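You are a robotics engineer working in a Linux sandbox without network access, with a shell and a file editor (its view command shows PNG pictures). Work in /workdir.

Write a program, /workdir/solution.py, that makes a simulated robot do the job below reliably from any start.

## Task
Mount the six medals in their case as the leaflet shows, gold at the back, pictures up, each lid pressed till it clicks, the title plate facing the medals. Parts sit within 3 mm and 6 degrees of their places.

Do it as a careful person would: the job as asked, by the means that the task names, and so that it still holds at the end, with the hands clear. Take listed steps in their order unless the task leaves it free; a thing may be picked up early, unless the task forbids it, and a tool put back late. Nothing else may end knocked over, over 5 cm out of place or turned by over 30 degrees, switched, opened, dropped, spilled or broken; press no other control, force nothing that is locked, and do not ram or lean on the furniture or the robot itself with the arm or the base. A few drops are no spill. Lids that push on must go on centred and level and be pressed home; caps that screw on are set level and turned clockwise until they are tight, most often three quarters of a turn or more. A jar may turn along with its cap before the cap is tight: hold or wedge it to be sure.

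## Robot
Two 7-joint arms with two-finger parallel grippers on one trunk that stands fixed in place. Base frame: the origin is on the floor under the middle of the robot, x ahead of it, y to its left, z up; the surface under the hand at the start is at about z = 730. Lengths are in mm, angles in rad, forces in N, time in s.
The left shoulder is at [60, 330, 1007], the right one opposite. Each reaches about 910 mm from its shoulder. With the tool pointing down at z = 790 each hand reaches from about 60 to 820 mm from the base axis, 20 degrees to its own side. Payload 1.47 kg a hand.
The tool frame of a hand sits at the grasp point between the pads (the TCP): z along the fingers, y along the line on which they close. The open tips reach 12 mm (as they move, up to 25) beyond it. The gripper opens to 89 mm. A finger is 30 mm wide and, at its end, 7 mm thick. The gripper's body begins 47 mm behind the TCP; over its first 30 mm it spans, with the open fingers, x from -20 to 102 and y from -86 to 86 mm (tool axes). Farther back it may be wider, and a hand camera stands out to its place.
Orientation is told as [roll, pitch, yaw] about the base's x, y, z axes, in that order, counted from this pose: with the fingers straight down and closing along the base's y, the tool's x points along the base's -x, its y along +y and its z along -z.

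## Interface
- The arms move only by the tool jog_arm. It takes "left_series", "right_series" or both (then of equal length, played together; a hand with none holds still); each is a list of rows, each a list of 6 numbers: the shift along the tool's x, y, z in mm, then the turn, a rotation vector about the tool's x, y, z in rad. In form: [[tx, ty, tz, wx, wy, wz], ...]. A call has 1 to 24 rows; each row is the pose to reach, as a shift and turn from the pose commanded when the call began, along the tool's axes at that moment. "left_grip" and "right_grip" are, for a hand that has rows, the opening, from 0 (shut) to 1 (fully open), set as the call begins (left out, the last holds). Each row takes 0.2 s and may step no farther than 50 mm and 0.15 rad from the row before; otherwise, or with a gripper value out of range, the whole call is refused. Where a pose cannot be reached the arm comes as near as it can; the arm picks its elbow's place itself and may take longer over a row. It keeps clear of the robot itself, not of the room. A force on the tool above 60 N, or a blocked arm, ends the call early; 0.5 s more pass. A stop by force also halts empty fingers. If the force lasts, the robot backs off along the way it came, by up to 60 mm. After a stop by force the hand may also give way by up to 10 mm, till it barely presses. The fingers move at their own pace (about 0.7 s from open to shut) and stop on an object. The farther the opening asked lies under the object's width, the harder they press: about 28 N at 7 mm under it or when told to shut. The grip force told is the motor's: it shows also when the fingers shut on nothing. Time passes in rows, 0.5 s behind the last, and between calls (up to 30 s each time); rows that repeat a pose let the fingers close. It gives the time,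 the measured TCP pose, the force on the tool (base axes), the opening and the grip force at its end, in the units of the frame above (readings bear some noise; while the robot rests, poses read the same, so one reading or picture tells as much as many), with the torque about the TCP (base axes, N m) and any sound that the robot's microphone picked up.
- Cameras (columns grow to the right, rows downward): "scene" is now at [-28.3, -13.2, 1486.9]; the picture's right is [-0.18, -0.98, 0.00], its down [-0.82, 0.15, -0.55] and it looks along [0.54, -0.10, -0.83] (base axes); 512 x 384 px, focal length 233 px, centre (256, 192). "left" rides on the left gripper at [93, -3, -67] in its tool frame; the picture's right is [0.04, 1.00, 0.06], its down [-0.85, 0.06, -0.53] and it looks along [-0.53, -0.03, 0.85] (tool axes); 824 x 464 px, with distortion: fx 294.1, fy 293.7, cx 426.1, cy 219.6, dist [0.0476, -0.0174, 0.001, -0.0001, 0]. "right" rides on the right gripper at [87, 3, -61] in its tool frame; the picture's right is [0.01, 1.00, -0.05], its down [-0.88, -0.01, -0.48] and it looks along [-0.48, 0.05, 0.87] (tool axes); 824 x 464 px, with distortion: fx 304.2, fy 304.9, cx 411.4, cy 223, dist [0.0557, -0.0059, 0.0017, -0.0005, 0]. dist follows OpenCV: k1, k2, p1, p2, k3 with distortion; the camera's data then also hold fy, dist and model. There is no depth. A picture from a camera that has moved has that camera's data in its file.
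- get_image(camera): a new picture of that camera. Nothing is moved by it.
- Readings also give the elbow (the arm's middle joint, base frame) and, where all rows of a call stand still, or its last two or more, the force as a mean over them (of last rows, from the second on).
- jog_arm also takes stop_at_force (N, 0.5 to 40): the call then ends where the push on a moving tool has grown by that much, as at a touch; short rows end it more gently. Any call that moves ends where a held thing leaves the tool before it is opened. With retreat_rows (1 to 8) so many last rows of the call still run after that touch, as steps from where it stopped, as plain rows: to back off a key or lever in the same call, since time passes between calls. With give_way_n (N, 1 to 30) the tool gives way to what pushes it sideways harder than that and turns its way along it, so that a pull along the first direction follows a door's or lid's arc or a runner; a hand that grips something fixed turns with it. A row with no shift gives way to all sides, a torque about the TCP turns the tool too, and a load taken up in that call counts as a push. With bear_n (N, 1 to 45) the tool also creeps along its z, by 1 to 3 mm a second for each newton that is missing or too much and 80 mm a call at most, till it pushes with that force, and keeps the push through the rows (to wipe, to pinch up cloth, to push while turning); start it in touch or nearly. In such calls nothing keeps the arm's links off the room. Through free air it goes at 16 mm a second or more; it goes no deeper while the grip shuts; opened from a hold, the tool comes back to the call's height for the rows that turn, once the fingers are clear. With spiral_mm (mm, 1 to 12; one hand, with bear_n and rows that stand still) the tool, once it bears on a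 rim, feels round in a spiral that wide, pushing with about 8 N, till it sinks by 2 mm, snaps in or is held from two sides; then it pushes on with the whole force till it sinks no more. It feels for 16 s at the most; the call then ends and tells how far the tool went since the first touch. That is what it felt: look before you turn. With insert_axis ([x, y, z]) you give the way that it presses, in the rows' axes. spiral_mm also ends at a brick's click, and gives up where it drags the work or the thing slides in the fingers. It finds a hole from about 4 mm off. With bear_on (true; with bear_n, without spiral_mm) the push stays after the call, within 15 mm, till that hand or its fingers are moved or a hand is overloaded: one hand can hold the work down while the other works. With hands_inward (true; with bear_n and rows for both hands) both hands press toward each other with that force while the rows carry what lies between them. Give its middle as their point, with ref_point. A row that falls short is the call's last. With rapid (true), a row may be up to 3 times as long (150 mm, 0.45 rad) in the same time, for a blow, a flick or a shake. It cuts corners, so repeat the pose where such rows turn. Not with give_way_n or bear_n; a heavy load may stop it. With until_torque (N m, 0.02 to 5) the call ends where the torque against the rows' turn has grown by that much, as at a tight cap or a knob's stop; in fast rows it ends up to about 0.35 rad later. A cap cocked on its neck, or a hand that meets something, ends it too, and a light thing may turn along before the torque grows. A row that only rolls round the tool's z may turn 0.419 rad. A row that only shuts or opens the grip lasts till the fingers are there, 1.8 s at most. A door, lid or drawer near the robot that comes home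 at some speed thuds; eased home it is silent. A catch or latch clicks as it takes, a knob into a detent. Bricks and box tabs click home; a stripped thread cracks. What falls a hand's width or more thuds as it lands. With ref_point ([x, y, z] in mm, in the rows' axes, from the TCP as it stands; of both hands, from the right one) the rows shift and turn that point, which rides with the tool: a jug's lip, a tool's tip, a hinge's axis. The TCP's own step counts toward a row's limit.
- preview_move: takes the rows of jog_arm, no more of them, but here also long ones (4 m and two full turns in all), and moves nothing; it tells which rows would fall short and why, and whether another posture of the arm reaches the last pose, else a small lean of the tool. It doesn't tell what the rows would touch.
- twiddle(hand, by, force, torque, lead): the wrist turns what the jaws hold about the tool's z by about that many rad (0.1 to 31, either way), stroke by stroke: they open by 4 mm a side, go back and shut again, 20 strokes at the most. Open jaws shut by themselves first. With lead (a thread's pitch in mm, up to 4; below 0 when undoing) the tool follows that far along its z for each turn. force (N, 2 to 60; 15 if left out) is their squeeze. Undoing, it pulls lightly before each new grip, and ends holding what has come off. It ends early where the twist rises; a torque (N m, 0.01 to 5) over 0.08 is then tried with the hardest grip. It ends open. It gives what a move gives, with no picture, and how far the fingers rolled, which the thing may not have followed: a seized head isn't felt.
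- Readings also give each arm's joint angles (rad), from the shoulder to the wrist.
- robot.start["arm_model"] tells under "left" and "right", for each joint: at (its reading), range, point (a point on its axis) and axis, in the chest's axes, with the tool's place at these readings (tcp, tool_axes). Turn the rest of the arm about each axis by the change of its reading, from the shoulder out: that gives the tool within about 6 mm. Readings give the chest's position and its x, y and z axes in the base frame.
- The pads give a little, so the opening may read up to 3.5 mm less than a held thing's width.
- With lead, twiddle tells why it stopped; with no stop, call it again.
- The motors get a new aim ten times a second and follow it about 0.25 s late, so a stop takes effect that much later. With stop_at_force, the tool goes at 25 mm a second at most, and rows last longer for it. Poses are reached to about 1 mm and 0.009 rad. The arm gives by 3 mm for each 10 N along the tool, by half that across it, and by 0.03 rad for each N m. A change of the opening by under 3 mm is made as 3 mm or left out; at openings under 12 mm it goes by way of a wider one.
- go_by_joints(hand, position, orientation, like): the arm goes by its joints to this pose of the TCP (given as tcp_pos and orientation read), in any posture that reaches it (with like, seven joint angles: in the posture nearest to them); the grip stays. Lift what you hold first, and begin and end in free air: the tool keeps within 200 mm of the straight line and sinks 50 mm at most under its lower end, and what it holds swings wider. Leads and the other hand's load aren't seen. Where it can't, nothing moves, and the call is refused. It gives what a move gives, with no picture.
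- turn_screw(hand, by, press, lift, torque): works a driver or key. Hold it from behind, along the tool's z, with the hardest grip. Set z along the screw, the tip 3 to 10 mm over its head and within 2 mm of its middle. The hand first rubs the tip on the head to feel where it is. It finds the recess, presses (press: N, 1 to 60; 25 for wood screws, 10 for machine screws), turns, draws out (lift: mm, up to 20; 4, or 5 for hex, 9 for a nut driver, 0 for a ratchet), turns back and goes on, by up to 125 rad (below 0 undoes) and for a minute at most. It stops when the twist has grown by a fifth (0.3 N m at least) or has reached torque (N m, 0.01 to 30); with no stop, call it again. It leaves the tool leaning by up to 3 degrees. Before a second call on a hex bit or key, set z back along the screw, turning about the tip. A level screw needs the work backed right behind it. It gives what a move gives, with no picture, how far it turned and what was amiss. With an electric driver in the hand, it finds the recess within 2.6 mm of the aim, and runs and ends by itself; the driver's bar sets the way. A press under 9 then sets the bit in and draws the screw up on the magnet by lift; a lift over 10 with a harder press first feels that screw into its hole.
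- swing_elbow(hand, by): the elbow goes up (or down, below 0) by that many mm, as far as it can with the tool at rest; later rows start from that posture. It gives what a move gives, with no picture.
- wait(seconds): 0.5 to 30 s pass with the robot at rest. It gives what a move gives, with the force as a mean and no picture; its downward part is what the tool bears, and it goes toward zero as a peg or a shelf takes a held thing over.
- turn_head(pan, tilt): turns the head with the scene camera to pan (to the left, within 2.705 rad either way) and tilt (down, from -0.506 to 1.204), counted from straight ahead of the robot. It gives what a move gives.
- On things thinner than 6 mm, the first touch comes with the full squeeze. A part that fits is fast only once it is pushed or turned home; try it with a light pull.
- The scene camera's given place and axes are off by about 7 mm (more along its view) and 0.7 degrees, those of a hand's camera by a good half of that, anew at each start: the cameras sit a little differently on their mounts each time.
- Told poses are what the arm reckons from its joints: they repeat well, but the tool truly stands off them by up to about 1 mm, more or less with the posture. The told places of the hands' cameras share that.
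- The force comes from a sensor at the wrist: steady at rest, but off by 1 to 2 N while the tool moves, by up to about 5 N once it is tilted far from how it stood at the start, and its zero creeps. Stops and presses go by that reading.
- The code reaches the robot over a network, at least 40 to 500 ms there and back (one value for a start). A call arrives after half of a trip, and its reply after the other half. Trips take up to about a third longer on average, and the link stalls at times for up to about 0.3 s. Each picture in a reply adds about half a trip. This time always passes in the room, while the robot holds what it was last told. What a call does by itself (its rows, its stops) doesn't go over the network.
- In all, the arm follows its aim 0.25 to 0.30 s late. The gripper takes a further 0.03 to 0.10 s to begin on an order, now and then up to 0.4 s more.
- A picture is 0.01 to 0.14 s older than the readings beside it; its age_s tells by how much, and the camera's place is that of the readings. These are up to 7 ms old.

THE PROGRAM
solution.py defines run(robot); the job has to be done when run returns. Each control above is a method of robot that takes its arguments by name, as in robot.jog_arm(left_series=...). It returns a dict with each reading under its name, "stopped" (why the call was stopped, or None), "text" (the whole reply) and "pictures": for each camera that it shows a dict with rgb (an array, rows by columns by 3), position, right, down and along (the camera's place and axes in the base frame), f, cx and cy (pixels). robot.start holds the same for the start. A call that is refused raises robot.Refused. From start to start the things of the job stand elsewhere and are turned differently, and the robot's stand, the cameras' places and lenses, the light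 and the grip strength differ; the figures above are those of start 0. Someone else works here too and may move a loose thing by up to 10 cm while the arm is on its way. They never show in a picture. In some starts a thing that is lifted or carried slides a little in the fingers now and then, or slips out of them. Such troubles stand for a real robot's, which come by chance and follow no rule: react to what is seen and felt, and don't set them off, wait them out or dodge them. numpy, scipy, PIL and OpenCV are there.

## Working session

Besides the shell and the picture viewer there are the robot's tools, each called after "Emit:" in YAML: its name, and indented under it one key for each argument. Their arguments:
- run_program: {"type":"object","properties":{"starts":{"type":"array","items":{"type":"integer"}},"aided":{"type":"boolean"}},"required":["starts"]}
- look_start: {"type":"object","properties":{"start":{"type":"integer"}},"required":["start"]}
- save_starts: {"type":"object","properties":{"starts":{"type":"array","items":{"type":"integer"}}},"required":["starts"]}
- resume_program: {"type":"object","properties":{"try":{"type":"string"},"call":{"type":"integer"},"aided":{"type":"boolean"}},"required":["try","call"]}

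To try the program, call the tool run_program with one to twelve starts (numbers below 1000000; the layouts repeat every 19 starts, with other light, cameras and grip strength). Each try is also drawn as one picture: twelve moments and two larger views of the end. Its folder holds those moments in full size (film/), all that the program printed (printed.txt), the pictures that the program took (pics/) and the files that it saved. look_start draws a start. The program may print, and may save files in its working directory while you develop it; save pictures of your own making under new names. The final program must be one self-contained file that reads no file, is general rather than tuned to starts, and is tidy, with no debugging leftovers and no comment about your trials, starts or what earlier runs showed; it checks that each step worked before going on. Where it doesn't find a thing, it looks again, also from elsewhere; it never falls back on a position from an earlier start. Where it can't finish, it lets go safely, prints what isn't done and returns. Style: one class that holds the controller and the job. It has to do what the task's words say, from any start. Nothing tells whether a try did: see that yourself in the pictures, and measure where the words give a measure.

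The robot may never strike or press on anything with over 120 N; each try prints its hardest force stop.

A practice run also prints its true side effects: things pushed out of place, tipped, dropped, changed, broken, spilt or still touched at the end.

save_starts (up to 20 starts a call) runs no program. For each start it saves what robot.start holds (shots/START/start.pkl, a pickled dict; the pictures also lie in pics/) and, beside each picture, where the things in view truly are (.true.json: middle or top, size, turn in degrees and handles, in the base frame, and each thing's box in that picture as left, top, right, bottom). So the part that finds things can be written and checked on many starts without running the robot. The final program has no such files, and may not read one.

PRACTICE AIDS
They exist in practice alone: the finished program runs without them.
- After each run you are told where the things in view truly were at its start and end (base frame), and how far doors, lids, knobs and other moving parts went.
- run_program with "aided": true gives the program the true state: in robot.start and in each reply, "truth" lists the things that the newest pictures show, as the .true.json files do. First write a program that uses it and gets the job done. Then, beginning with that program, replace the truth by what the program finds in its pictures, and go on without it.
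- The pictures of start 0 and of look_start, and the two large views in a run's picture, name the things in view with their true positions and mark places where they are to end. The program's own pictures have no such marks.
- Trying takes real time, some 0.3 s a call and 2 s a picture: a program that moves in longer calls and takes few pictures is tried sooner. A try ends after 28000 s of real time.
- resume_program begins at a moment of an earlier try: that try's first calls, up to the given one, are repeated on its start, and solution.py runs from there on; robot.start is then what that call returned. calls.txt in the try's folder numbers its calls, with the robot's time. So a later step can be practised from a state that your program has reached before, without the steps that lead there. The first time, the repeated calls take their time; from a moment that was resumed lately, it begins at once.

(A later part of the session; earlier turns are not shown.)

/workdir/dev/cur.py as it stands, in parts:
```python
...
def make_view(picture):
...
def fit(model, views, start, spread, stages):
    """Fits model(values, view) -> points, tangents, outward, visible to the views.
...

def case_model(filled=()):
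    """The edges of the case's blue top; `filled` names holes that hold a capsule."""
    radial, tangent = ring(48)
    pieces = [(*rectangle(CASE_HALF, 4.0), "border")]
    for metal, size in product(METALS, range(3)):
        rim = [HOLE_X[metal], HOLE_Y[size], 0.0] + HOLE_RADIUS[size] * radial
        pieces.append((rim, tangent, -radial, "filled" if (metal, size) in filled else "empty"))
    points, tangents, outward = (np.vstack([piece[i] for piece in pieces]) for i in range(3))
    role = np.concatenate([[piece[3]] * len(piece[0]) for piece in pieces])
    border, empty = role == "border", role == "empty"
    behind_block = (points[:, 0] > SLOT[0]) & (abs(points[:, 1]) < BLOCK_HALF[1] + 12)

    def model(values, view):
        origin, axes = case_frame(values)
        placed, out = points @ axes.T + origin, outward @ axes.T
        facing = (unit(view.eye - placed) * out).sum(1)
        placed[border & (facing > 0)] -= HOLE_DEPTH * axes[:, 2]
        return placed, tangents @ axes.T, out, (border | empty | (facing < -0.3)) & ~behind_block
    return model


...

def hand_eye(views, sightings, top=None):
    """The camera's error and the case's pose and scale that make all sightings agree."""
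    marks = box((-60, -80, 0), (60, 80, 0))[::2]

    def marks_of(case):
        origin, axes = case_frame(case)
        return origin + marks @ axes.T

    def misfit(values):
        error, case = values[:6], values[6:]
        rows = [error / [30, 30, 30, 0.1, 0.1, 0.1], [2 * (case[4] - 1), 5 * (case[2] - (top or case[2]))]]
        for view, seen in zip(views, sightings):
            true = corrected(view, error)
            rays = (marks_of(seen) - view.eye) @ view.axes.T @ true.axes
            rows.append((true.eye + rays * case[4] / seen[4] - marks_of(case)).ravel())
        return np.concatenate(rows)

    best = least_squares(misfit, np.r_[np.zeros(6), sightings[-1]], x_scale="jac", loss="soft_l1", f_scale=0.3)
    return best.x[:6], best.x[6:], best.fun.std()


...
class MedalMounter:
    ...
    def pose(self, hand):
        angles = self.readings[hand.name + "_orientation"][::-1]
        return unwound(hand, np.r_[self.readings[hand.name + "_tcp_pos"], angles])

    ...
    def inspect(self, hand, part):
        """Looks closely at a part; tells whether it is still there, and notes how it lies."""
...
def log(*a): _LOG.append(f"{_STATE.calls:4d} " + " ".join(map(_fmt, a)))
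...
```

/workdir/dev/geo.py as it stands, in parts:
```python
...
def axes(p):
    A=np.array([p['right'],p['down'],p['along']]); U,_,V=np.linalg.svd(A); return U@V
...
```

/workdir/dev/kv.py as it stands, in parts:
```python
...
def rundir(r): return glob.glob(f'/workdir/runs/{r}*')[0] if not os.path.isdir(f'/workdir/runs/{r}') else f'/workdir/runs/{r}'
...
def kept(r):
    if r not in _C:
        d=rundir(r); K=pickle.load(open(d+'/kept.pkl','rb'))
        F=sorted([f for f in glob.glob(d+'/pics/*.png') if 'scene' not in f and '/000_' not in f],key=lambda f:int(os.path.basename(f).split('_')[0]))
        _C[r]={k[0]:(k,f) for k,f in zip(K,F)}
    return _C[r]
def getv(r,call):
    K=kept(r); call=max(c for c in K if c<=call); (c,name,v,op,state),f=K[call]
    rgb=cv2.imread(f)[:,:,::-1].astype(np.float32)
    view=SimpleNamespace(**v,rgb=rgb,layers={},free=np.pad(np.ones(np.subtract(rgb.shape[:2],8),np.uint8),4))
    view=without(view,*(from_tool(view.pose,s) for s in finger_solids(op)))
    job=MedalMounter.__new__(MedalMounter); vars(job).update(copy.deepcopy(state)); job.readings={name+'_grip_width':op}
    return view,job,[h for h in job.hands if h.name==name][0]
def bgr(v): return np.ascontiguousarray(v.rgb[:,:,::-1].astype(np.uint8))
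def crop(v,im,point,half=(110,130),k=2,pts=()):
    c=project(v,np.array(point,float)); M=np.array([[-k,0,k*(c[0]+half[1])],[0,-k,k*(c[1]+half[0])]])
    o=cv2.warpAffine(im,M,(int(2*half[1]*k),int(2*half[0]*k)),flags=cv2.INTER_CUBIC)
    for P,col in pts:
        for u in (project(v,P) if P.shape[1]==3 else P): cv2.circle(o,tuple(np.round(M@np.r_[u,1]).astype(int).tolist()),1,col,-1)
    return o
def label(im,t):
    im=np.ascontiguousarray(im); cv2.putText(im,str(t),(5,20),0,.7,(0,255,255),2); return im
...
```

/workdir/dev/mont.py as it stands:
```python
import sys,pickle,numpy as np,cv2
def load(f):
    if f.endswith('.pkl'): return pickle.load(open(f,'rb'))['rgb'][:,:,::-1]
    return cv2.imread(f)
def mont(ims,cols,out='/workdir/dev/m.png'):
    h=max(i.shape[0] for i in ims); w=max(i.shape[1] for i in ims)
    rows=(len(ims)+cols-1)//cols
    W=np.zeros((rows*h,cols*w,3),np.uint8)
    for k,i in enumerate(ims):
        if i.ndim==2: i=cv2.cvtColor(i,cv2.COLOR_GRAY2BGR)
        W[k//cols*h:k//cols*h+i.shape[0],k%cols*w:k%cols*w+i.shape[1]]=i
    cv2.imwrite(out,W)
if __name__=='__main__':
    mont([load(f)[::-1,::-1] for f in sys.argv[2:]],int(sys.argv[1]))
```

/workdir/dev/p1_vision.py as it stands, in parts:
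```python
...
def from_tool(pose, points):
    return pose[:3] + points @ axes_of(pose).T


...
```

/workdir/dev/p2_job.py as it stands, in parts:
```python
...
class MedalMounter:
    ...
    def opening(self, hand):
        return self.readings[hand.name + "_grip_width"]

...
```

View /workdir/dev/m.png

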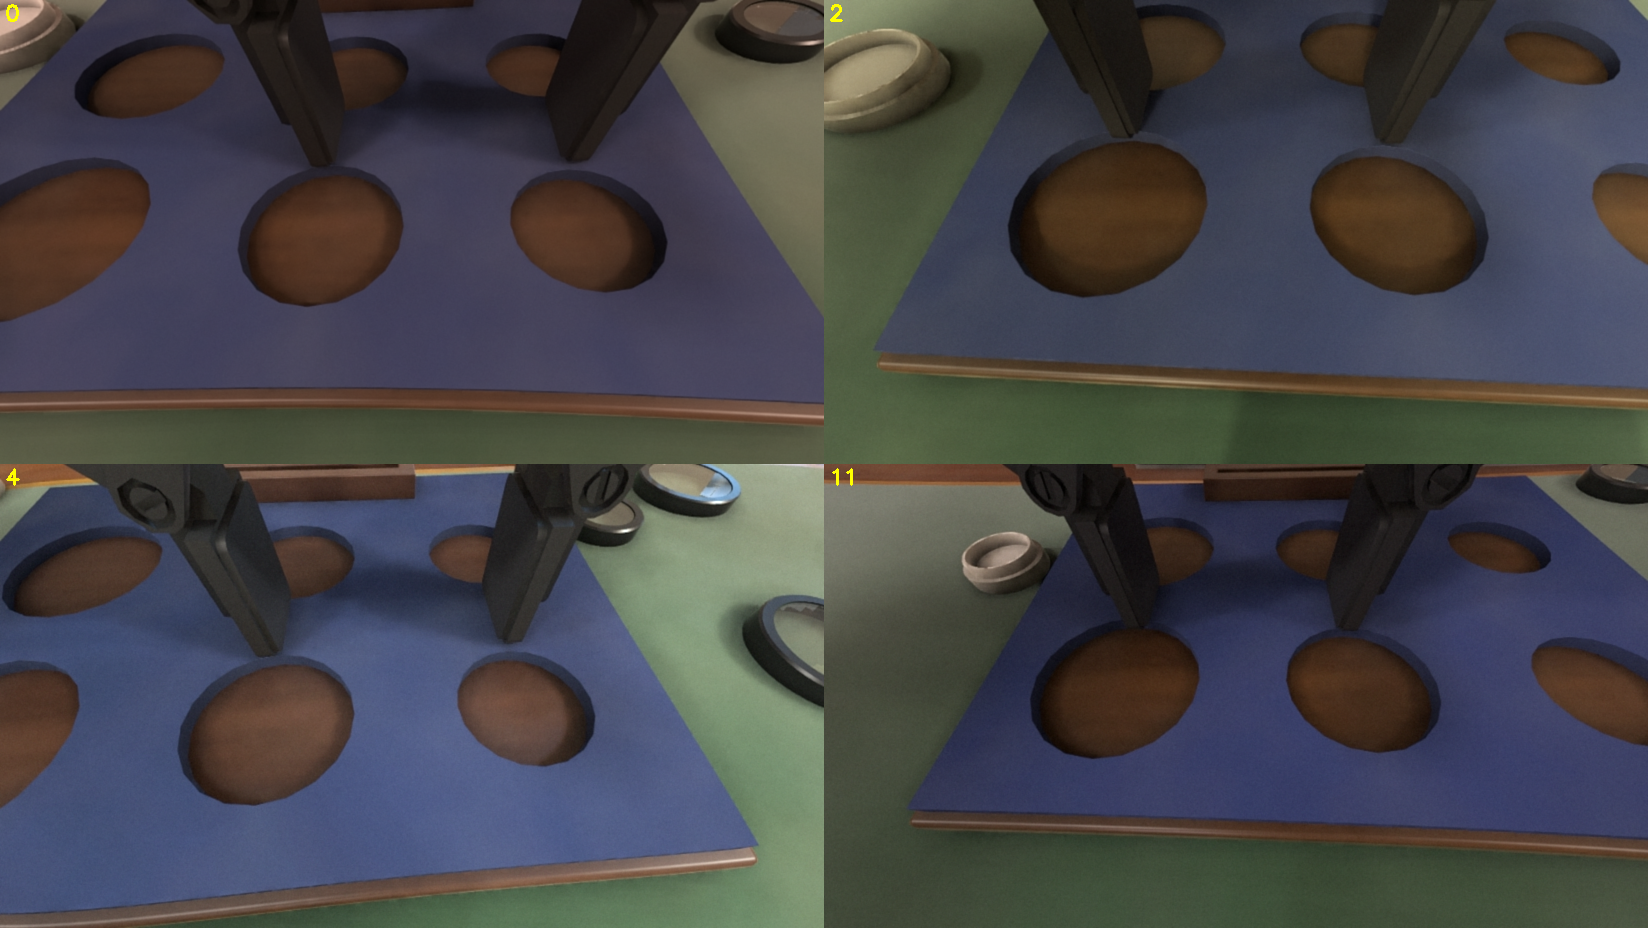

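```bash
cd /workdir/dev; cat > t14.py <<'E'
from kv import *
import cur, inspect
src=inspect.getsource(cur.case_model).replace('def case_model','def low_model').replace('placed[border & (facing > 0)]','placed[facing > 0]')
exec(src,vars(cur))
for s,cs in ((0,(22,48)),(2,(22,)),(4,(22,48)),(11,(22,)),(14,(22,)),(18,(22,)),(3,(22,48)),(9,(22,48))):
  for c in cs:
    r=f'009_start{s}'
    L=[l for l in open(rundir(r)+'/log.txt') if 'sighting' in l and int(l.split()[0])<c]
    prev=np.array(L[-1].split('[')[1].split(']')[0].split(),float)
    for cc in (c-4,c):
        v,j,h=getv(r,cc)
        st=[("case",x) for x in (24,16,8,4)]+[(None,2),(None,1.5)]
        a=fit(cur.low_model(),[v],prev,[15,15,15,.05,0,.02,.02],st)
        b=fit(case_model(),[v],a.values,[15,15,15,.05,0,.02,.02],st[-2:])
        print(s,cc,round(a.score,2),round(b.score,2),b.values-a.values)
E
python3 t14.py; cd ..; cat > dev/lg.sh <<'E'
#!/bin/sh
# lg.sh RUN from to
awk -v a=$2 -v b=$3 '$1>=a && $1<=b' /workdir/runs/$1/log.txt | grep -v -E "option|settle" | sed -e "s/; the commanded pose[^']*//" | cut -c1-${4:-210}
E
chmod +x dev/lg.sh; grep TROUBLE runs/009_start{3,5,6,9,10}/log.txt | cut -c1-110
```

```text
0 18 0.81 0.98 [-0.029 -0.009 -0.031 -0.     0.     0.    -0.001]
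0 22 0.93 0.96 [-0.016 -0.001 -0.011 -0.     0.    -0.     0.   ]
0 44 0.82 0.98 [-0.031 -0.029 -0.048  0.     0.     0.    -0.001]
0 48 0.84 0.89 [-0.018 -0.027 -0.02   0.     0.     0.     0.001]
2 18 0.84 0.92 [-0.061 -0.001 -0.054  0.     0.     0.    -0.001]
2 22 0.89 0.91 [-0.011 -0.001 -0.035 -0.     0.     0.     0.   ]
4 18 0.79 0.96 [-0.04  -0.013 -0.056 -0.     0.     0.    -0.001]
4 22 0.84 0.89 [-0.018 -0.017 -0.012 -0.     0.     0.    -0.   ]
4 44 0.79 0.97 [-0.017  0.005 -0.036  0.     0.     0.    -0.   ]
4 48 0.83 0.86 [-0.016 -0.027 -0.019 -0.     0.     0.     0.   ]
11 18 0.85 0.94 [-0.036  0.025  0.01  -0.     0.    -0.    -0.   ]
11 22 0.89 0.93 [-0.018 -0.005 -0.025 -0.     0.    -0.     0.   ]
14 18 0.78 0.96 [-0.061 -0.01   0.011  0.     0.     0.    -0.   ]
14 22 0.85 0.89 [-0.03  -0.012  0.002  0.     0.    -0.     0.   ]
18 18 0.8 0.96 [-0.043  0.026  0.013 -0.     0.    -0.     0.   ]
18 22 0.81 0.85 [-0.012  0.009 -0.01  -0.     0.    -0.    -0.   ]
3 18 0.77 0.92 [-0.047  0.008 -0.07   0.     0.    -0.    -0.   ]
3 22 0.88 0.93 [-0.017  0.007 -0.036 -0.     0.    -0.     0.001]
3 44 0.77 0.96 [-0.013  0.019 -0.032  0.     0.    -0.    -0.   ]
3 48 0.93 0.96 [-0.014 -0.002 -0.016 -0.     0.     0.     0.   ]
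9 18 0.82 0.96 [-0.049  0.02  -0.063  0.     0.    -0.    -0.001]
9 22 0.82 0.85 [-0.014  0.024 -0.02  -0.     0.    -0.    -0.   ]
9 44 0.78 0.96 [-0.05   0.022 -0.017 -0.     0.     0.     0.   ]
9 48 0.81 0.84 [-0.024  0.017 -0.009 -0.     0.    -0.     0.   ]
runs/009_start3/log.txt: 416 TROUBLE stopped in row 5 (left hand): the force on the tool changed by as much as
runs/009_start3/log.txt: 463 TROUBLE stopped in row 5 (right hand): the force on the tool changed by as much a
runs/009_start3/log.txt: 503 TROUBLE stopped in row 6 (right hand): the force on the tool changed by as much a
runs/009_start5/log.txt: 236 TROUBLE the fingers did not get hold of the part
runs/009_start5/log.txt: 314 TROUBLE stopped in row 2 (right hand): the force on the tool changed by as much a
runs/009_start5/log.txt: 485 TROUBLE stopped in row 6 (right hand): the force on the tool changed by as much a
runs/009_start5/log.txt: 526 TROUBLE stopped in row 6 (right hand): the force on the tool changed by as much a
runs/009_start5/log.txt: 570 TROUBLE stopped in row 6 (right hand): the force on the tool changed by as much a
runs/009_start6/log.txt: 171 TROUBLE stopped in row 3 (left hand): the held thing left the tool; the commanded
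runs/009_start6/log.txt: 461 TROUBLE stopped in row 3 (right hand): the force on the tool changed by as much a
runs/009_start6/log.txt: 505 TROUBLE stopped in row 4 (right hand): the force on the tool changed by as much a
runs/009_start6/log.txt: 547 TROUBLE stopped in row 4 (right hand): the force on the tool changed by as much a
runs/009_start9/log.txt: 249 TROUBLE a pose was out of reach
runs/009_start9/log.txt: 324 TROUBLE stopped in row 5 (right hand): the force on the tool changed by as much a
runs/009_start9/log.txt: 343 TROUBLE stopped in row 5 (right hand): the force on the tool changed by as much a
runs/009_start9/log.txt: 361 TROUBLE stopped in row 5 (left hand): the force on the tool changed by as much as
runs/009_start9/log.txt: 398 TROUBLE the fingers did not come down beside the part
runs/009_start9/log.txt: 507 TROUBLE stopped in row 6 (right hand): the force on the tool changed by as much a
runs/009_start9/log.txt: 556 TROUBLE stopped in row 5 (right hand): the force on the tool changed by as much a
runs/009_start10/log.txt: 140 TROUBLE the part did not go into its seat
runs/009_start10/log.txt: 295 TROUBLE stopped in row 4 (right hand): the held thing left the tool; the command
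runs/009_start10/log.txt: 346 TROUBLE stopped in row 5 (left hand): the held thing left the tool; the commande
runs/009_start10/log.txt: 366 TROUBLE stopped in row 6 (right hand): the held thing left the tool; the command
runs/009_start10/log.txt: 504 TROUBLE stopped in row 6 (left hand): the force on the tool changed by as much a
runs/009_start10/log.txt: 551 TROUBLE stopped in row 6 (right hand): the force on the tool changed by as much 
```

```bash
cd /workdir/dev; ./lg.sh 009_start3 405 416; echo; ./lg.sh 009_start3 436 446; echo; ./lg.sh 009_start3 606 615; echo; ./lg.sh 009_start5 228 237; ./lg.sh 009_start5 305 315; ./lg.sh 009_start5 640 652; grep -h "pressed" ../runs/009*/log.txt | awk '{print $3,$4,$NF}' | tr '\n' ';'; grep -h -E "truth\?" ../runs/009_start3/log.txt | head -1
```

```text
 405       <jog_arm> ['heard: snap']
 405   pressed 20 -0.15 [-5.9, 5.6, 20.0] True
 408   seated? lid (gold 2) [0.15 -0.10 -0.12] [-0.01 -0.00 0.00] 0.86
 412 inspect lid 1 [545.93 302.14 737.02] -> {kind=lid size=1 radius=22.25 centre=[546.43 302.12 735.13] slant=[0.00 0.00] turn=0.00 score=0.91}
 415 pick left [546.43 302.12 756.60 0.273 0.000 0.000] 0.00 -0.03 0.09 shift [-0.12 0.18 0.06] 0.88
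 416 TROUBLE stopped in row 5 (left hand): the force on the tool changed by as much as was asked's line, as far along as the tool got

 436       TRUE large capsule lid [521.0, -182.0, 764.0] -81.00 0
 437       TRUE large capsule lid [591.0, 86.0, 778.0] -82.00 0
 438   held [0.00 0.00 20.29] -> [-0.25 0.10 20.28] [0.00 -0.01] 0.95 slid [0.12 0.09 19.91] 0.96
 438   case [-1.33 -1.31 -0.03 0.000 0.000 0.000 0.000] 0.83
 439       TRUE large capsule lid [590.0, 85.0, 762.0] -82.00 0
 444       TRUE large capsule lid [590.0, 85.0, 756.0] -82.00 0
 444   landed lid (gold 0) [-0.05 -0.20 3.46] [-0.7, -0.2, 1.7]

 611 plate [407.33 41.78 747.54 0.000 -0.007 -0.115] 0.72 [2.40 -1.44]
 613 pick plate left [407.33 41.78 773.67 1.456 0.000 0.000] [0.48 0.96 0.00 0.000 0.004 0.003] 0.84
 614 Traceback (most recent call last):

 228 inspect gold 0 [457.77 -294.39 741.90] -> {kind=gold size=0 radius=20.60 centre=[457.14 -294.49 744.30] slant=[0.01 0.00] turn=-0.50 score=0.94}
 231 pick right [457.14 -294.49 766.83 -0.481 0.000 0.000] 0.00 -0.03 0.16 shift [-0.03 0.06 0.11] 0.91
 233   felt -0.23 [-0.3, 0.0, 0.3] [0.29 -0.38 -10.14 0.006 0.002 -0.002] [175.9, -486.0, 1233.1]
 236       TRUE large gold medal [465.0, -287.0, 745.0] -91.00 25
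 236   gripped -8.50 0.30 [-0.2, 0.7, 0.3] [0.59 -0.18 0.64 -0.002 0.000 0.000]
 236 TROUBLE the fingers did not get hold of the part
 305       TRUE large gold medal [443.0, -105.0, 743.0] -93.00 8
 306       TRUE large gold medal [443.0, -105.0, 739.0] -93.00 8
 307       TRUE large gold medal [443.0, -105.0, 736.0] -94.00 0
 312 inspect gold 0 [443.69 -105.53 739.61] -> {kind=gold size=0 radius=20.60 centre=[443.69 -105.05 735.39] slant=[-0.00 -0.01] turn=-0.07 score=0.95}
 314       TRUE title plate [471.0, -22.0, 736.0] 88.00 90
 314 TROUBLE stopped in row 2 (right hand): the force on the tool changed by as much as was asked's line, as far along as the tool got
 643 plate [340.59 -219.70 751.45 0.000 0.004 -0.045] 0.52 [1.93 -0.96]
 646 pick plate right [340.59 -219.70 777.43 -4.757 0.000 0.000] [-4.26 -0.38 0.00 0.000 -0.001 -0.027] 0.47
 652   gripped 0.00 22.60 [-0.3, -0.1, -1.0] [-0.53 0.28 0.37 -0.002 -0.002 -0.002]
 652 Traceback (most recent call last):
12 0.97 False;20 -0.31 True;12 0.92 False;20 -0.38 True;12 -0.10 True;12 0.97 False;20 -0.15 True;12 0.77 False;20 -0.42 True;12 -0.32 True;12 -0.25 True;12 -0.17 True;12 1.28 False;20 -0.02 True;12 -1.38 True;12 0.18 True;12 0.02 True;12 -0.15 True;12 -0.14 True;12 -0.04 True;12 2.44 False;20 2.14 False;30 0.72 True;12 1.08 False;20 0.78 False;30 -0.45 True;12 0.82 False;20 0.03 False;30 -0.64 True;12 1.14 False;20 0.74 False;30 -0.56 True;12 0.92 False;20 0.52 False;30 -0.68 True;12 0.80 False;20 0.37 False;30 -0.80 True;12 -0.93 True;12 -0.16 False;20 -1.05 True;12 -1.05 True;12 0.66 False;20 -0.57 True;
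```

```bash
cd /workdir/dev; python3 - <<'E'
from kv import *
ims=[]
for s,c in ((3,408),(3,415),(3,417),(3,613),(5,231),(5,237),(5,314),(5,315)):
    v,j,h=getv(f'009_start{s}',c); ims.append(label(crop(v,bgr(v),from_tool(v.pose,np.array([0,0,30.])),half=(150,190),k=1.0),f'{s}:{c} {j.opening(h):.1f}'))
mont(ims,4)
E
```

```text
(no output)
```

View /workdir/dev/m.png

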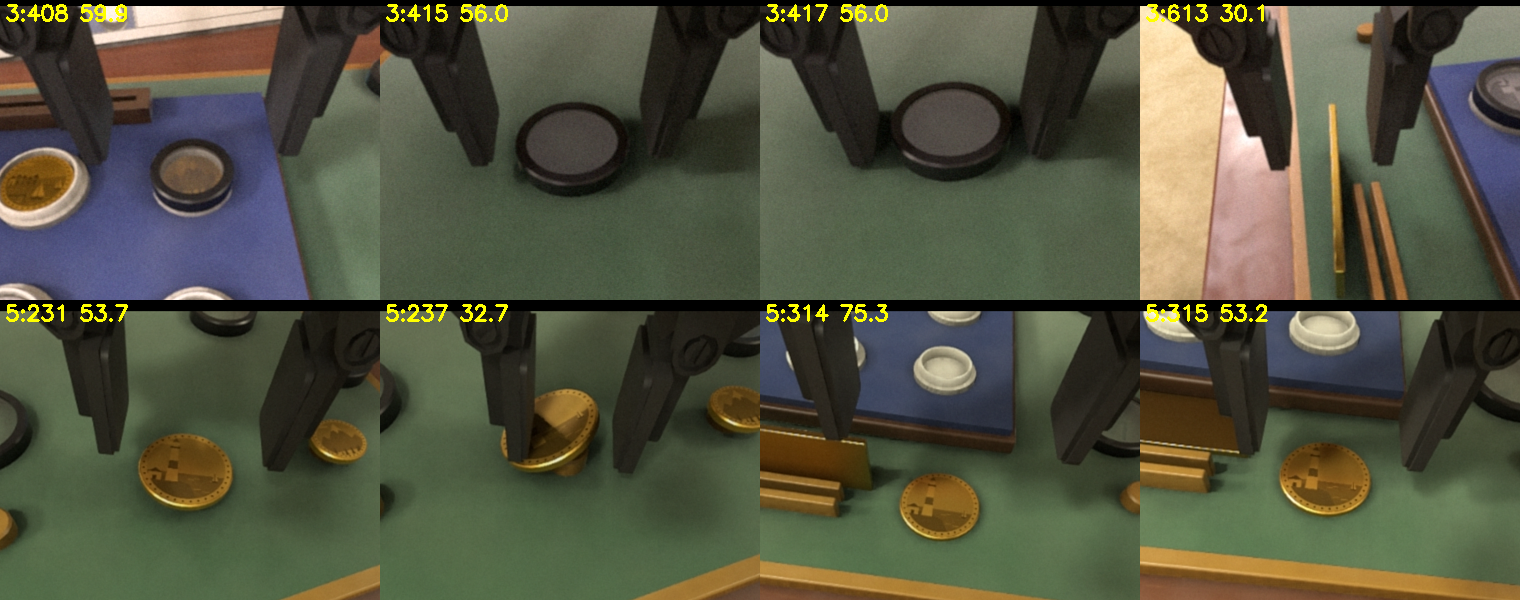

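```bash
cd /workdir/dev; ./lg.sh 009_start10 288 297 170; echo; ./lg.sh 009_start10 340 348 170; echo; ./lg.sh 009_start10 360 368 170; echo; ./lg.sh 009_start10 86 112 150| grep -v case; echo; ./lg.sh 009_start6 160 174 170
```

```text
 288   felt 0.30 [0.1, 0.1, 0.1] [-0.32 0.33 -10.42 0.006 -0.002 0.000] [252.1, -328.1, 1235.1]
 294   gripped 0.23 27.10 [-0.3, -0.1, 2.5] [-0.12 0.03 0.74 -0.003 0.000 0.000]
 295       <jog_arm> ['stopped in row 4 (right hand): the held thing left the tool']
 295       TRUE medium gold medal [526.0, -150.0, 744.0] 87.00 20
 295 TROUBLE stopped in row 4 (right hand): the held thing left the tool

 344   gripped -0.10 22.80 [0.5, 0.2, 0.9] [0.08 0.24 -0.25 0.001 -0.002 0.000]
 345       TRUE large gold medal [575.0, -111.0, 766.0] -87.00 0
 346       <jog_arm> ['stopped in row 5 (left hand): the held thing left the tool']
 346       TRUE large gold medal [628.0, -88.0, 738.0] -110.00 0
 346 TROUBLE stopped in row 5 (left hand): the held thing left the tool

 360 pick right [527.68 -292.69 770.01 -0.250 0.000 0.000] 0.00 -0.18 0.19 shift [0.42 -0.05 -0.12] 0.93
 362   felt 0.27 [0.2, -0.1, 0.4] [-0.10 0.04 -8.99 -0.003 0.002 0.000] [219.2, -491.9, 1199.9]
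 364   gripped -0.35 23.10 [0.2, 0.3, 0.4] [0.20 -0.06 -0.05 0.005 0.000 0.000]
 365       TRUE small gold medal [527.0, -293.0, 775.0] -95.00 0
 366       <jog_arm> ['stopped in row 6 (right hand): the held thing left the tool']
 366       TRUE small gold medal [579.0, -208.0, 738.0] -96.00 0
 366 TROUBLE stopped in row 6 (right hand): the held thing left the tool

  87 pick right [651.15 -341.19 764.17 -0.349 0.000 0.000] 0.00 -0.01 0.12 shift [0.16 -0.16 -0.09] 0.94
  89   felt 0.19 [-0.6, -0.5, 0.6] [0.88 0.34 -4.48 0.003 -0.005 0.000] [282.8, -372.0, 1199.1]
  91   gripped -1.04 26.90 [0.1, -0.4, 0.0] [-0.02 -0.66 -0.31 0.003 0.003 -0.002]
  92       TRUE small capsule [651.0, -342.0, 771.0] 36.00 0
  93       TRUE small capsule [667.0, -23.0, 779.0] 56.00 0
  94   held [0.00 0.00 21.16] -> [-1.57 0.73 21.15] [0.03 -0.01] 0.75 slid [0.23 0.22 19.15] 0.85
  95       TRUE small capsule [666.0, -23.0, 763.0] 56.00 0
 100       TRUE large capsule [597.0, 125.0, 754.0] 59.00 0
 100       TRUE small capsule [668.0, -22.0, 759.0] 56.00 0
 100   landed capsule (gold 2) [-0.71 -0.88 0.55] [0.0, -0.5, 0.6]
 101   landed capsule (gold 2) [-0.81 -0.88 0.55] [-0.3, -0.9, 0.3]
 102       TRUE small capsule [667.0, -22.0, 767.0] 56.00 0
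 103   held [0.23 0.22 19.15] -> [0.23 0.21 19.14] [0.00 -0.00] 0.91 slid [0.39 0.19 18.98] 0.91
 109   landed capsule (gold 2) [0.39 -0.74 0.41] [0.1, -0.5, 0.2]
 110   landed capsule (gold 2) [-0.01 -0.94 0.41] [0.0, -0.5, 0.4]
 112   held [0.23 0.21 19.14] -> [0.24 0.20 19.14] [0.00 -0.00] 0.91 slid [0.42 0.18 18.96] 0.91

 162 inspect capsule 0 [768.46 351.47 757.55] -> {kind=capsule size=0 radius=25.91 centre=[772.42 352.28 752.92] slant=[0.00 0.27] turn=0.00 score=0.85}
 164 stage to [671.66 201.90 749.62]
 167 pick left [779.00 355.39 775.25 0.361 -0.066 0.000] -0.32 0.14 5.27 shift [-0.29 0.05 -0.08] 0.85
 170   gripped -2.62 24.60 [-0.6, 1.1, 3.8] [0.79 1.67 1.54 0.004 -0.001 -0.005]
 171       <jog_arm> ['stopped in row 3 (left hand): the held thing left the tool']
 171       TRUE large capsule [776.0, 347.0, 751.0] 133.00 14
 171 TROUBLE stopped in row 3 (left hand): the held thing left the tool
```

```bash
cd /workdir/dev; grep -h -B12 "gripped" ../runs/00[89]*/log.txt | grep -E "^ *[0-9]+ inspect|gripped|felt" | awk '/inspect/{k=$3" "$4} /felt/{f=$3} /gripped/{if (k ~ /gold|silver/) printf "%s f%s w%s F%s dz%s | ", k,f,$3,$4,$10}'; echo; grep -h "option metal" ../runs/009*/log.txt | awk '{printf "%.1f\n", $4-0.7*$5-0.35}' | sort -n | uniq -c | tr '\n' ' '
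```

```text
gold 1 f0.19 w-0.12 F20.70 dz-0.42 | gold 0 f0.19 w-0.07 F24.30 dz-0.09 | gold 2 f0.20 w0.13 F24.90 dz0.02 | silver 1 f0.12 w-0.12 F20.60 dz-0.25 | silver 0 f0.29 w0.23 F23.80 dz0.01 | silver 2 f0.23 w0.13 F24.90 dz0.09 | gold 2 f-0.33 w-0.53 F23.10 dz-0.23 | gold 1 f0.07 w0.16 F27.50 dz0.01 | gold 0 f-0.20 w0.05 F27.90 dz-0.11 | silver 2 f-0.15 w0.27 F27.80 dz-0.61 | silver 1 f-0.10 w0.16 F22.90 dz0.18 | silver 0 f-0.30 w0.05 F27.60 dz-0.41 | gold 1 f0.30 w0.23 F27.10 dz0.74 | gold 0 f0.34 w-0.10 F22.10 dz-0.41 | gold 0 f0.18 w-0.10 F22.80 dz-0.25 | gold 2 f0.27 w-0.35 F23.10 dz-0.05 | silver 1 f0.06 w0.23 F27.80 dz0.34 | silver 0 f0.38 w-0.10 F27.40 dz-0.04 | silver 2 f0.04 w-0.35 F23.40 dz0.78 | gold 0 f0.50 w0.36 F28.20 dz0.04 | gold 0 f0.56 w0.36 F22.70 dz0.38 | gold 2 f0.50 w-0.07 F22.10 dz-0.29 | gold 1 f0.30 w0.30 F27.30 dz0.40 | silver 0 f0.40 w0.36 F27.20 dz-0.16 | silver 2 f0.40 w-0.07 F22.80 dz-0.09 | silver 2 f0.43 w-0.07 F27.10 dz0.08 | silver 1 f0.30 w0.30 F22.70 dz-0.20 | gold 1 f0.04 w0.30 F22.70 dz-0.29 | gold 0 f-0.23 w-8.50 F0.30 dz0.64 | gold 2 f-0.31 w-0.30 F22.90 dz0.56 | gold 0 f-0.31 w0.40 F23.20 dz-1.92 | gold 0 f-0.24 w0.10 F22.00 dz0.22 | silver 1 f-0.79 w0.30 F27.30 dz-0.16 | silver 0 f-0.80 w0.10 F27.20 dz-0.09 | silver 2 f-0.72 w0.30 F22.30 dz-0.13 | gold 1 f0.35 w0.27 F25.60 dz0.35 | gold 0 f0.18 w0.06 F25.50 dz0.30 | gold 2 f0.19 w0.09 F25.60 dz-0.57 | silver 1 f1.04 w-0.13 F25.20 dz-0.44 | silver 0 f0.92 w0.06 F25.70 dz0.02 | silver 2 f1.00 w0.09 F21.10 dz0.52 | gold 1 f-0.84 w0.10 F22.80 dz0.13 | gold 0 f-0.93 w0.35 F27.70 dz-0.16 | gold 2 f-0.67 w0.14 F22.90 dz0.48 | gold 2 f-0.85 w0.14 F27.80 dz-0.09 | silver 1 f-0.61 w0.40 F27.40 dz-0.45 | silver 0 f-0.80 w0.35 F28.20 dz0.08 | silver 2 f-0.68 w0.14 F27.60 dz-0.12 | 
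      7 -0.6      72 -0.5     158 -0.4       9 -0.3      12 -0.2      38 -0.1      12 -0.0       7 0.0       2 0.1       3 0.2      13 0.3      23 0.4      18 0.5       5 0.6       5 0.7       1 0.8       2 0.9 
```

```bash
cd /workdir/dev; python3 - <<'E'
import glob,re,numpy as np
for f in sorted(glob.glob('../runs/00[89]*/log.txt')):
    out=[];last=-9
    for l in open(f):
        if ' held [' in l:
            n=int(l.split()[0]); v=[np.array(x.split(),float) for x in re.findall(r'\[([^\]]*)\]',l)]; sc=re.findall(r'\] ([01]\.\d\d)',l)
            if abs(v[0][1])<1e-3: d=v[3]-v[0]; out.append(f"{n}:{d[0]:.1f},{d[1]:.1f},{d[2]:.1f}"+(f"(t{np.linalg.norm(v[2]):.2f})" if np.linalg.norm(v[2])>.03 else ''))
    if out: print(f[8:20],' '.join(out))
E
awk '$1>=94 && $1<=140' ../runs/009_start10/log.txt | grep -E "settle|landed|case|TRUE small cap" | cut -c1-90 | sed -e 's/  */ /g' -e 's/ -\?0.00[0-9]//g' | head -48
```

```text
008_start1/l 70:0.5,-0.1,0.4 92:0.1,-0.1,-0.1 115:-0.3,-0.1,-0.1 134:-0.6,-0.1,0.0 175:-0.1,-0.1,-0.2 198:-0.9,-0.1,-0.1 228:-1.1,-0.1,0.8 247:-3.0,0.3,3.1 271:-0.3,-0.2,0.1 300:-1.9,-0.1,1.4 324:0.5,-0.3,-0.1 345:-1.4,-0.2,1.1 368:-0.4,-0.2,-0.7 402:-0.1,-0.1,-0.4 433:-0.1,-0.1,-0.8 462:0.2,-0.1,-0.4 493:-0.2,-0.1,-0.6 520:0.1,-0.1,-0.2
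008_start7/l 70:-0.3,0.1,0.6 89:-0.8,0.1,0.2 108:-0.2,0.1,-2.0(t0.04) 171:-0.7,0.1,0.0 192:0.3,0.1,-0.2 215:0.1,0.1,0.5 262:-0.1,0.2,0.3 282:-1.0,0.0,-0.2 307:-0.4,0.2,1.1 331:-1.2,0.1,0.3 355:-2.6,0.1,1.6 382:-2.0,0.1,1.3 406:0.1,0.0,-1.1 428:-0.2,0.1,-0.4 459:0.8,0.1,-0.6 486:-0.5,0.1,-0.7 520:1.1,0.1,-0.2 547:0.2,0.1,-0.7 578:0.2,0.1,-0.8
009_start10/ 70:-0.7,0.2,-0.0 94:0.2,0.2,-2.0(t0.03) 165:-0.3,0.1,-1.0 185:0.2,0.0,-0.6 206:-0.7,0.0,-1.0 247:-0.9,0.2,0.0 269:0.1,-0.0,-0.6 412:-0.9,-0.0,1.0 437:-1.4,-0.1,0.7 464:-0.5,-0.1,-1.2 483:0.5,0.0,-1.2 526:0.6,0.1,-0.9 575:0.4,0.1,-0.8
009_start3/l 72:1.3,0.2,-2.6 95:-0.0,0.1,0.1 121:0.5,0.1,-0.5 144:-0.6,0.1,-0.5 167:-0.2,0.1,-0.1 190:-0.1,0.2,-0.1 231:-1.1,0.2,1.5 250:-0.7,0.1,0.8 278:-1.0,0.1,1.5 304:-0.8,0.2,0.7 346:-1.0,0.1,1.2 372:-1.6,0.1,1.3 395:1.1,0.1,-0.4 438:0.1,0.1,-0.4 483:-0.8,0.1,-0.2 523:1.0,0.1,-0.5 553:0.9,0.1,-0.7 584:0.7,0.1,-0.3
009_start5/l 70:-0.5,0.2,0.2 96:-0.1,-0.0,-0.2 119:0.1,-0.0,-0.4 141:0.1,-0.0,-0.3 161:-0.4,-0.0,-0.3 184:0.3,-0.2,0.8 215:-1.9,0.1,1.7 260:1.7,0.1,-0.4 334:-1.2,0.1,1.2 360:-1.4,0.1,1.3 386:-1.7,-0.1,1.2 408:-0.1,-0.1,0.2 431:0.6,0.0,-0.7 465:0.6,0.2,-0.3 506:0.2,0.2,-0.4 546:1.0,0.2,-0.2 590:-0.1,0.2,-0.4 620:1.3,0.2,-0.2
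009_start6/l 70:-0.2,0.2,0.3 92:-0.4,0.0,0.2 112:-0.1,0.0,-0.5 132:2.1,-0.0,-3.2 152:-0.6,0.0,0.7 229:0.1,0.0,0.8 256:0.7,0.2,0.1 278:-1.0,0.2,0.6 306:-2.8,0.1,2.2 335:-0.1,0.0,1.0 358:0.1,-0.1,-0.4 382:-0.9,-0.1,1.3 403:1.2,-0.0,-0.2 439:-0.0,0.2,-0.1 481:-0.8,0.2,-0.3 525:-0.1,0.2,-0.6 567:-0.2,0.2,-0.2 606:0.6,0.2,-0.5
009_start9/l 70:0.2,0.2,-0.2 90:0.4,0.1,-0.1 134:-0.2,0.1,-0.3 160:-0.1,0.1,-0.4 205:0.3,0.1,-0.4 227:-1.1,0.0,-0.2 279:-1.4,-0.1,-0.5 423:-1.7,0.2,1.1 443:0.9,-0.0,-2.2(t0.07) 467:0.7,0.1,-0.4 487:1.0,0.2,-0.9 529:0.3,0.2,-1.3 582:-0.0,0.0,-1.0 615:-0.3,0.2,-0.7
 94 case [0.42 0.33 0.20] 0.91
 95 TRUE small capsule [666.0, -23.0, 763.0] 56.00 0
 95 settle [1.09 0.42 -0.25]
 96 settle [0.09 -0.68 -0.05]
 97 settle [-0.01 0.42 -0.05]
 98 settle [-0.01 0.42 -0.05]
 100 TRUE small capsule [668.0, -22.0, 759.0] 56.00 0
 100 landed capsule (gold 2) [-0.71 -0.88 0.55] [0.0, -0.5, 0.6]
 101 landed capsule (gold 2) [-0.81 -0.88 0.55] [-0.3, -0.9, 0.3]
 102 TRUE small capsule [667.0, -22.0, 767.0] 56.00 0
 103 case [-0.30 0.13 0.16] 0.88
 104 settle [-0.61 0.16 0.01]
 105 settle [0.49 0.46 -0.09]
 106 settle [0.29 -0.64 0.31]
 107 settle [-0.71 0.56 0.11]
 109 landed capsule (gold 2) [0.39 -0.74 0.41] [0.1, -0.5, 0.2]
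 110 landed capsule (gold 2) [-0.01 -0.94 0.41] [0.0, -0.5, 0.4]
 112 case [0.05 0.09 0.29] 0.90
 113 settle [0.54 0.43 -0.37]
 114 settle [0.54 0.33 -0.47]
 115 settle [-0.56 0.03 -0.57]
 116 TRUE small capsule [668.0, -21.0, 762.0] 56.00 0
 116 settle [-0.66 -0.77 0.53]
 118 landed capsule (gold 2) [0.74 0.43 0.73] [-0.3, -0.7, 0.2]
 119 landed capsule (gold 2) [0.34 0.23 0.73] [-0.1, -0.9, 0.6]
 121 case [-0.02 -0.03 0.35] 0.89
 122 settle [0.17 0.18 0.08]
 123 landed capsule (gold 2) [-0.03 0.48 0.48] [-0.5, -0.7, 0.4]
 124 landed capsule (gold 2) [-0.33 0.18 0.48] [-0.1, -0.7, 0.5]
 126 case [0.04 -0.00 0.33] 0.89
 127 settle [0.03 0.43 -0.54]
 128 settle [-0.07 0.23 0.26]
 129 landed capsule (gold 2) [0.13 -0.17 0.76] [0.0, -0.4, 0.6]
 130 landed capsule (gold 2) [-0.07 -0.27 0.76] [-0.1, -0.5, 0.7]
 132 case [0.34 -0.18 0.12] 0.91
 133 settle [0.40 -0.24 -0.73]
 134 settle [0.70 -0.24 0.17]
 135 settle [-0.50 -0.14 0.27]
 136 settle [-0.50 -0.14 0.17]
 138 landed capsule (gold 2) [0.30 0.26 0.37] [-0.3, -0.3, 0.6]
 139 landed capsule (gold 2) [0.10 0.16 0.37] [-0.1, -0.3, 0.4]
```

```bash
cd /workdir/dev
python3 - <<'E'
import glob,re,numpy as np
pairs=[];land=[];first=[];big=[]
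for f in sorted(glob.glob('../runs/00[89]*/log.txt')):
    seq=None
    for l in open(f):
        v=[np.array(x.replace(',',' ').split(),float) for x in re.findall(r'\[([-0-9., ]+)\]',l)]
        if '  case [' in l: seq=[];corr=np.zeros(2);steps=[]
        elif seq is not None and ' settle ' in l:
            m=v[0][:3]; seq.append(-m[:2]-corr)
            if not (abs(m)<[.3,.3,1]).all(): st=m[:2]*(abs(m[:2])>.15); corr=corr+st; steps.append(st)
        elif seq and 'landed' in l and 'plate' not in l:
            e=-v[0][:2]-corr
            pairs+= [np.r_[a,b,s] for a,b,s in zip(seq,seq[1:],steps)]
            land.append(np.r_[seq[0],seq[-1],np.mean(seq,0),e,v[0][:2],len(seq), 'gold' in l.split('(')[0] or 'silver' in l.split('(')[0]]); seq=None
P=np.array(pairs);L=np.array(land)
print(len(P),len(L)); print('err std first',L[:,:2].std(0),'mean',L[:,:2].mean(0),'landed err',L[:,6:8].std(0),L[:,6:8].mean(0),'landed miss',L[:,8:10].std(0))
for i in (0,1):
    print('succ corr',np.corrcoef(P[:,i],P[:,2+i])[0,1],'first-land',np.corrcoef(L[:,i],L[:,6+i])[0,1],'last-land',np.corrcoef(L[:,2+i],L[:,6+i])[0,1],'mean-land',np.corrcoef(L[:,4+i],L[:,6+i])[0,1])
    print(' diff std settle',(P[:,2+i]-P[:,i]).std(),' last->land',(L[:,6+i]-L[:,2+i]).std(), 'converged only',(L[L[:,10]<4,6+i]-L[L[:,10]<4,2+i]).std(), L[L[:,10]<4,8+i].std(), 'n=1',L[L[:,10]==1,8+i].std())
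E
```

```text
227 128
err std first [0.39569457 0.33235279] mean [-0.07265625 -0.06296875] landed err [0.37035664 0.36593476] [0.18015625 0.01664062] landed miss [0.35029996 0.37517899]
succ corr 0.5815562856532639 first-land 0.6407800283377593 last-land 0.5811161315046564 mean-land 0.7285697594405706
 diff std settle 0.44387074966389506  last->land 0.34677130171535153 converged only 0.26656271594480724 0.2768384116643489 n=1 0.23405435184861278
succ corr 0.527413537896589 first-land 0.49930492464483517 last-land 0.5038975299083324 mean-land 0.6354501038405302
 diff std settle 0.4058747930691148  last->land 0.3661539976567237 converged only 0.30405630951355256 0.32319604194957585 n=1 0.33923138092412425
```

```bash
cd /workdir/dev; python3 - <<'E'
from kv import *
K=kept('009_start3')
for c in sorted(K):
    if 50<c<150:
        (cc,name,v,op,st),f=K[c]; h=[h for h in st['hands'] if h.name==name][0]
        d=v['pose']-h.aim; print(c,name[0],np.round(d[:3],2),np.round(d[3:]*1000,1),end=' | ')
print()
import glob,pickle
for f in sorted(glob.glob('../runs/005_start9/*.pkl'))[:10]:
    d=pickle.load(open(f,'rb')); 
    if f==sorted(glob.glob('../runs/005_start9/*.pkl'))[0]: print([k for k in d])
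E
```

```text
52 r [ 0.18 -0.24  0.04] [0.2 3.8 0.9] | 54 r [-0.17  0.04 -0.1 ] [-1.1  1.3  3.8] | 56 r [-0.23 -0.01 -0.29] [ 0.9 -1.8 -0.6] | 58 r [-0.35  0.34 -0.07] [3.6 0.5 0. ] | 60 r [-0.37 -0.1  -0.1 ] [ 0.8 -0.1 -1.8] | 63 r [-0.91  0.14 -0.49] [ 1.8  2.1 -3.5] | 72 r [ 0.1   0.38 -0.83] [-4.   2.3 -3.5] | 81 r [ 0.12  0.01 -0.16] [-0.7  0.   0.4] | 83 r [-0.3  -0.03 -0.22] [-0.4  3.4 -0.9] | 85 r [ 0.    0.28 -0.64] [-3.8  1.4 -1.3] | 88 r [-0.46  0.33  0.07] [-1.3  1.4 -1.7] | 95 r [-1.13 -0.18  0.62] [ 1.9 -3.6  1.4] | 104 r [-0.05  0.04 -0.17] [ 0.6 -0.6  1.8] | 109 l [-0.91 -0.11 -0.81] [-2.1  4.6 -0.9] | 111 l [-0.63 -0.16 -0.13] [-1.5  4.8 -0.9] | 114 l [-0.47  0.06  0.01] [-1.5  4.6 -0.6] | 121 l [ 0.38 -0.31 -0.25] [-2.7  0.7  4.5] | 130 l [-0.34  0.02 -0.23] [-0.2  0.5  0.3] | 132 l [-1.33 -0.22 -0.67] [-2.3 -0.3 -1.9] | 134 l [-1.34 -0.37 -0.82] [ 3.1 -0.9 -0. ] | 137 l [-0.88 -0.66 -0.72] [ 3.  -1.  -0.1] | 144 l [-0.57  0.77  0.69] [ 3.9 -0.8  1.3] | 
['position', 'right', 'down', 'along', 'f', 'cx', 'cy', 'fy', 'dist', 'model', 'age_s', 'rgb', 'text', 'pose', 'width', 'truth']
```

```bash
cd /workdir/dev; python3 - <<'E'
from cur import *
import glob,pickle
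for r in ('005_start9','005_start1','005_start16'):
  M={}
  for f in sorted(glob.glob(f'../runs/{r}/*.pkl')):
    d=pickle.load(open(f,'rb'))
    if 'pose' not in d or d['pose'] is None or d['rgb'].shape[1]!=824: continue
    p,R=d['pose'][:2]
    p=np.array(p);R=np.array(R)
    if p.shape==(3,3): p,R=R,p
    v=make_view(d)
    M.setdefault(round(d['f']),[]).append(np.r_[v.axes@(p-v.eye),Rotation.from_matrix(v.axes@R).as_rotvec()*1000])
  for k,m in M.items(): print(r,k,len(m),np.std(m,0))
E
```

```text
005_start9 303 23 [0.261 0.275 0.381 1.251 1.531 1.359]
005_start9 297 23 [0.433 0.402 0.379 1.469 1.267 1.455]
005_start1 279 23 [0.302 0.398 0.322 1.823 2.282 1.888]
005_start1 276 23 [0.302 0.241 0.227 1.512 1.911 1.474]
005_start16 326 23 [0.16  0.199 0.195 0.759 0.969 1.005]
005_start16 287 23 [0.251 0.333 0.211 0.941 1.047 1.289]
```

```bash
cd /workdir/dev; ./lg.sh 009_start6 172 228 150 | grep -v -E "disc|case|held"; echo; ./lg.sh 009_start9 243 250 190; ./lg.sh 009_start9 312 400 150 | grep -v -E "disc|case"; python3 kv.py 009_start6 160 162 167 172
```

```text
 201 inspect capsule 0 [773.35 346.15 756.29] -> {kind=capsule size=0 radius=25.91 centre=[776.53 346.87 752.48] slant=[0.00 0.25] turn=0.00 score=0.8
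 203 stage to [659.87 178.36 749.62]
 206 pick left [782.66 349.68 774.97 0.354 -0.089 0.000] -0.32 0.15 5.12 shift [0.07 -0.06 -0.18] 0.85
 209   gripped -2.22 25.30 [-0.3, 0.0, 2.7] [1.07 1.68 0.81 0.002 -0.002 0.000]
 210       TRUE large capsule [781.0, 350.0, 777.0] 135.00 8
 211       TRUE large capsule [659.0, 179.0, 778.0] 123.00 8
 212       TRUE large capsule [660.0, 179.0, 759.0] 123.00 8
 214       TRUE large capsule [660.0, 180.0, 756.0] 123.00 0
 219 inspect capsule 0 [659.87 178.36 754.62] -> {kind=capsule size=0 radius=25.91 centre=[661.12 180.01 757.21] slant=[0.01 -0.00] turn=0.00 score=0.
 222 pick left [661.12 180.01 776.89 0.085 0.000 0.000] 0.00 -0.00 0.03 shift [0.24 -0.07 -0.01] 0.90
 224   felt 1.40 [-0.2, 0.1, 0.6] [0.04 -0.74 -5.38 0.002 0.002 -0.003] [322.1, 410.1, 1123.1]
 226   gripped -0.22 20.50 [-0.4, -0.2, 0.3] [0.04 0.36 -0.13 0.002 0.002 0.005]
 227       TRUE large capsule [660.0, 181.0, 784.0] 123.00 0
 228       TRUE large capsule [572.0, 75.0, 789.0] 118.00 0

 243 pick right [556.25 140.04 783.70 -3.257 -0.160 0.000] -0.16 -0.22 4.39 shift [0.06 0.47 -0.37] 0.91
 245   felt -0.84 [-0.1, -0.3, 0.8] [-1.01 0.40 -10.54 -0.001 0.003 -0.002] [246.0, -106.0, 1068.9]
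 247   gripped 0.10 22.80 [0.0, 0.0, -0.1] [-0.21 0.10 0.13 -0.001 -0.008 0.000]
 248       TRUE medium gold medal [561.0, 139.0, 785.0] 102.00 0
 249       <jog_arm> ['right hand out of reach, approached as far as the arm can: row 4 (row 4: the arm is stretched; short by 6.0 mm and 0.14 rad)']
 249       TRUE medium gold medal [571.0, 135.0, 794.0] 118.00 0
 249 TROUBLE a pose was out of reach
 312       TRUE small gold medal [558.0, 171.0, 749.0] -82.00 0
 317 inspect gold 2 [556.74 167.61 753.02] -> {kind=gold size=2 radius=13.53 centre=[557.74 170.84 749.70] slant=[-0.01 0.01] turn=0.13 score=0.93}
 323 pick right [557.74 170.84 773.19 -0.022 0.000 0.000] 0.00 -0.04 2.37 shift [0.47 0.56 -0.22] 0.93
 324 TROUBLE stopped in row 5 (right hand): the force on the tool changed by as much as was asked's line, as far along as the tool got
 336 inspect gold 2 [557.74 170.84 749.70] -> {kind=gold size=2 radius=13.53 centre=[558.00 170.87 749.36] slant=[-0.02 0.01] turn=0.13 score=0.92}
 342 pick right [558.00 170.87 772.85 -0.502 0.000 0.000] 0.00 -0.52 4.00 shift [0.32 -0.06 -0.13] 0.93
 343 TROUBLE stopped in row 5 (right hand): the force on the tool changed by as much as was asked's line, as far along as the tool got
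 355 inspect gold 2 [558.00 170.87 749.36] -> {kind=gold size=2 radius=13.53 centre=[557.95 170.64 749.64] slant=[-0.01 0.02] turn=0.13 score=0.92}
 357 stage to [545.47 108.23 748.02]
 360 pick left [557.95 170.64 773.14 0.820 0.000 0.000] 0.00 0.80 0.81 shift [0.05 -0.17 -0.02] 0.73
 361 TROUBLE stopped in row 5 (left hand): the force on the tool changed by as much as was asked's line, as far along as the tool got
 363       TRUE medium gold medal [568.0, 135.0, 756.0] 126.00 23
 364       TRUE medium gold medal [576.0, 131.0, 754.0] 127.00 16
 371 inspect gold 2 [557.95 170.64 749.64] -> {kind=gold size=2 radius=13.53 centre=[557.88 171.01 749.43] slant=[-0.01 0.01] turn=0.13 score=0.92}
 373 stage to [544.76 107.83 748.02]
 376 pick left [557.88 171.01 772.92 1.621 0.000 0.000] 0.00 1.61 1.68 shift [0.27 -0.13 -0.15] 0.93
 378   felt -0.85 [-0.1, 0.6, 1.1] [-0.54 1.22 -1.18 0.000 -0.007 -0.004] [260.0, 376.2, 1223.1]
 380   gripped 0.14 27.80 [0.0, 0.5, 0.5] [0.46 0.42 -0.09 0.000 0.002 0.005]
 381       TRUE small gold medal [558.0, 170.0, 777.0] -82.00 0
 382       TRUE small gold medal [544.0, 107.0, 775.0] -83.00 0
 383       TRUE medium gold medal [579.0, 127.0, 749.0] 118.00 0
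 383       TRUE small gold medal [545.0, 108.0, 756.0] -83.00 0
 384       TRUE small gold medal [545.0, 107.0, 753.0] -83.00 0
 385       TRUE medium gold medal [582.0, 127.0, 749.0] 119.00 0
 385       TRUE small gold medal [545.0, 107.0, 749.0] -82.00 0
 390 inspect gold 2 [544.76 107.83 753.02] -> {kind=gold size=2 radius=13.53 centre=[545.69 107.40 748.61] slant=[-0.00 0.01] turn=0.14 score=0.92}
 396 pick right [545.69 107.40 772.10 0.003 0.000 0.000] 0.00 -0.02 1.72 shift [0.51 0.08 -0.04] 0.92
 398   felt 5.58 [-0.6, -1.4, 1.3] [-0.39 0.72 5.94 -0.003 -0.005 0.010] [319.9, -239.9, 1121.1]
 398 TROUBLE the fingers did not come down beside the part
```

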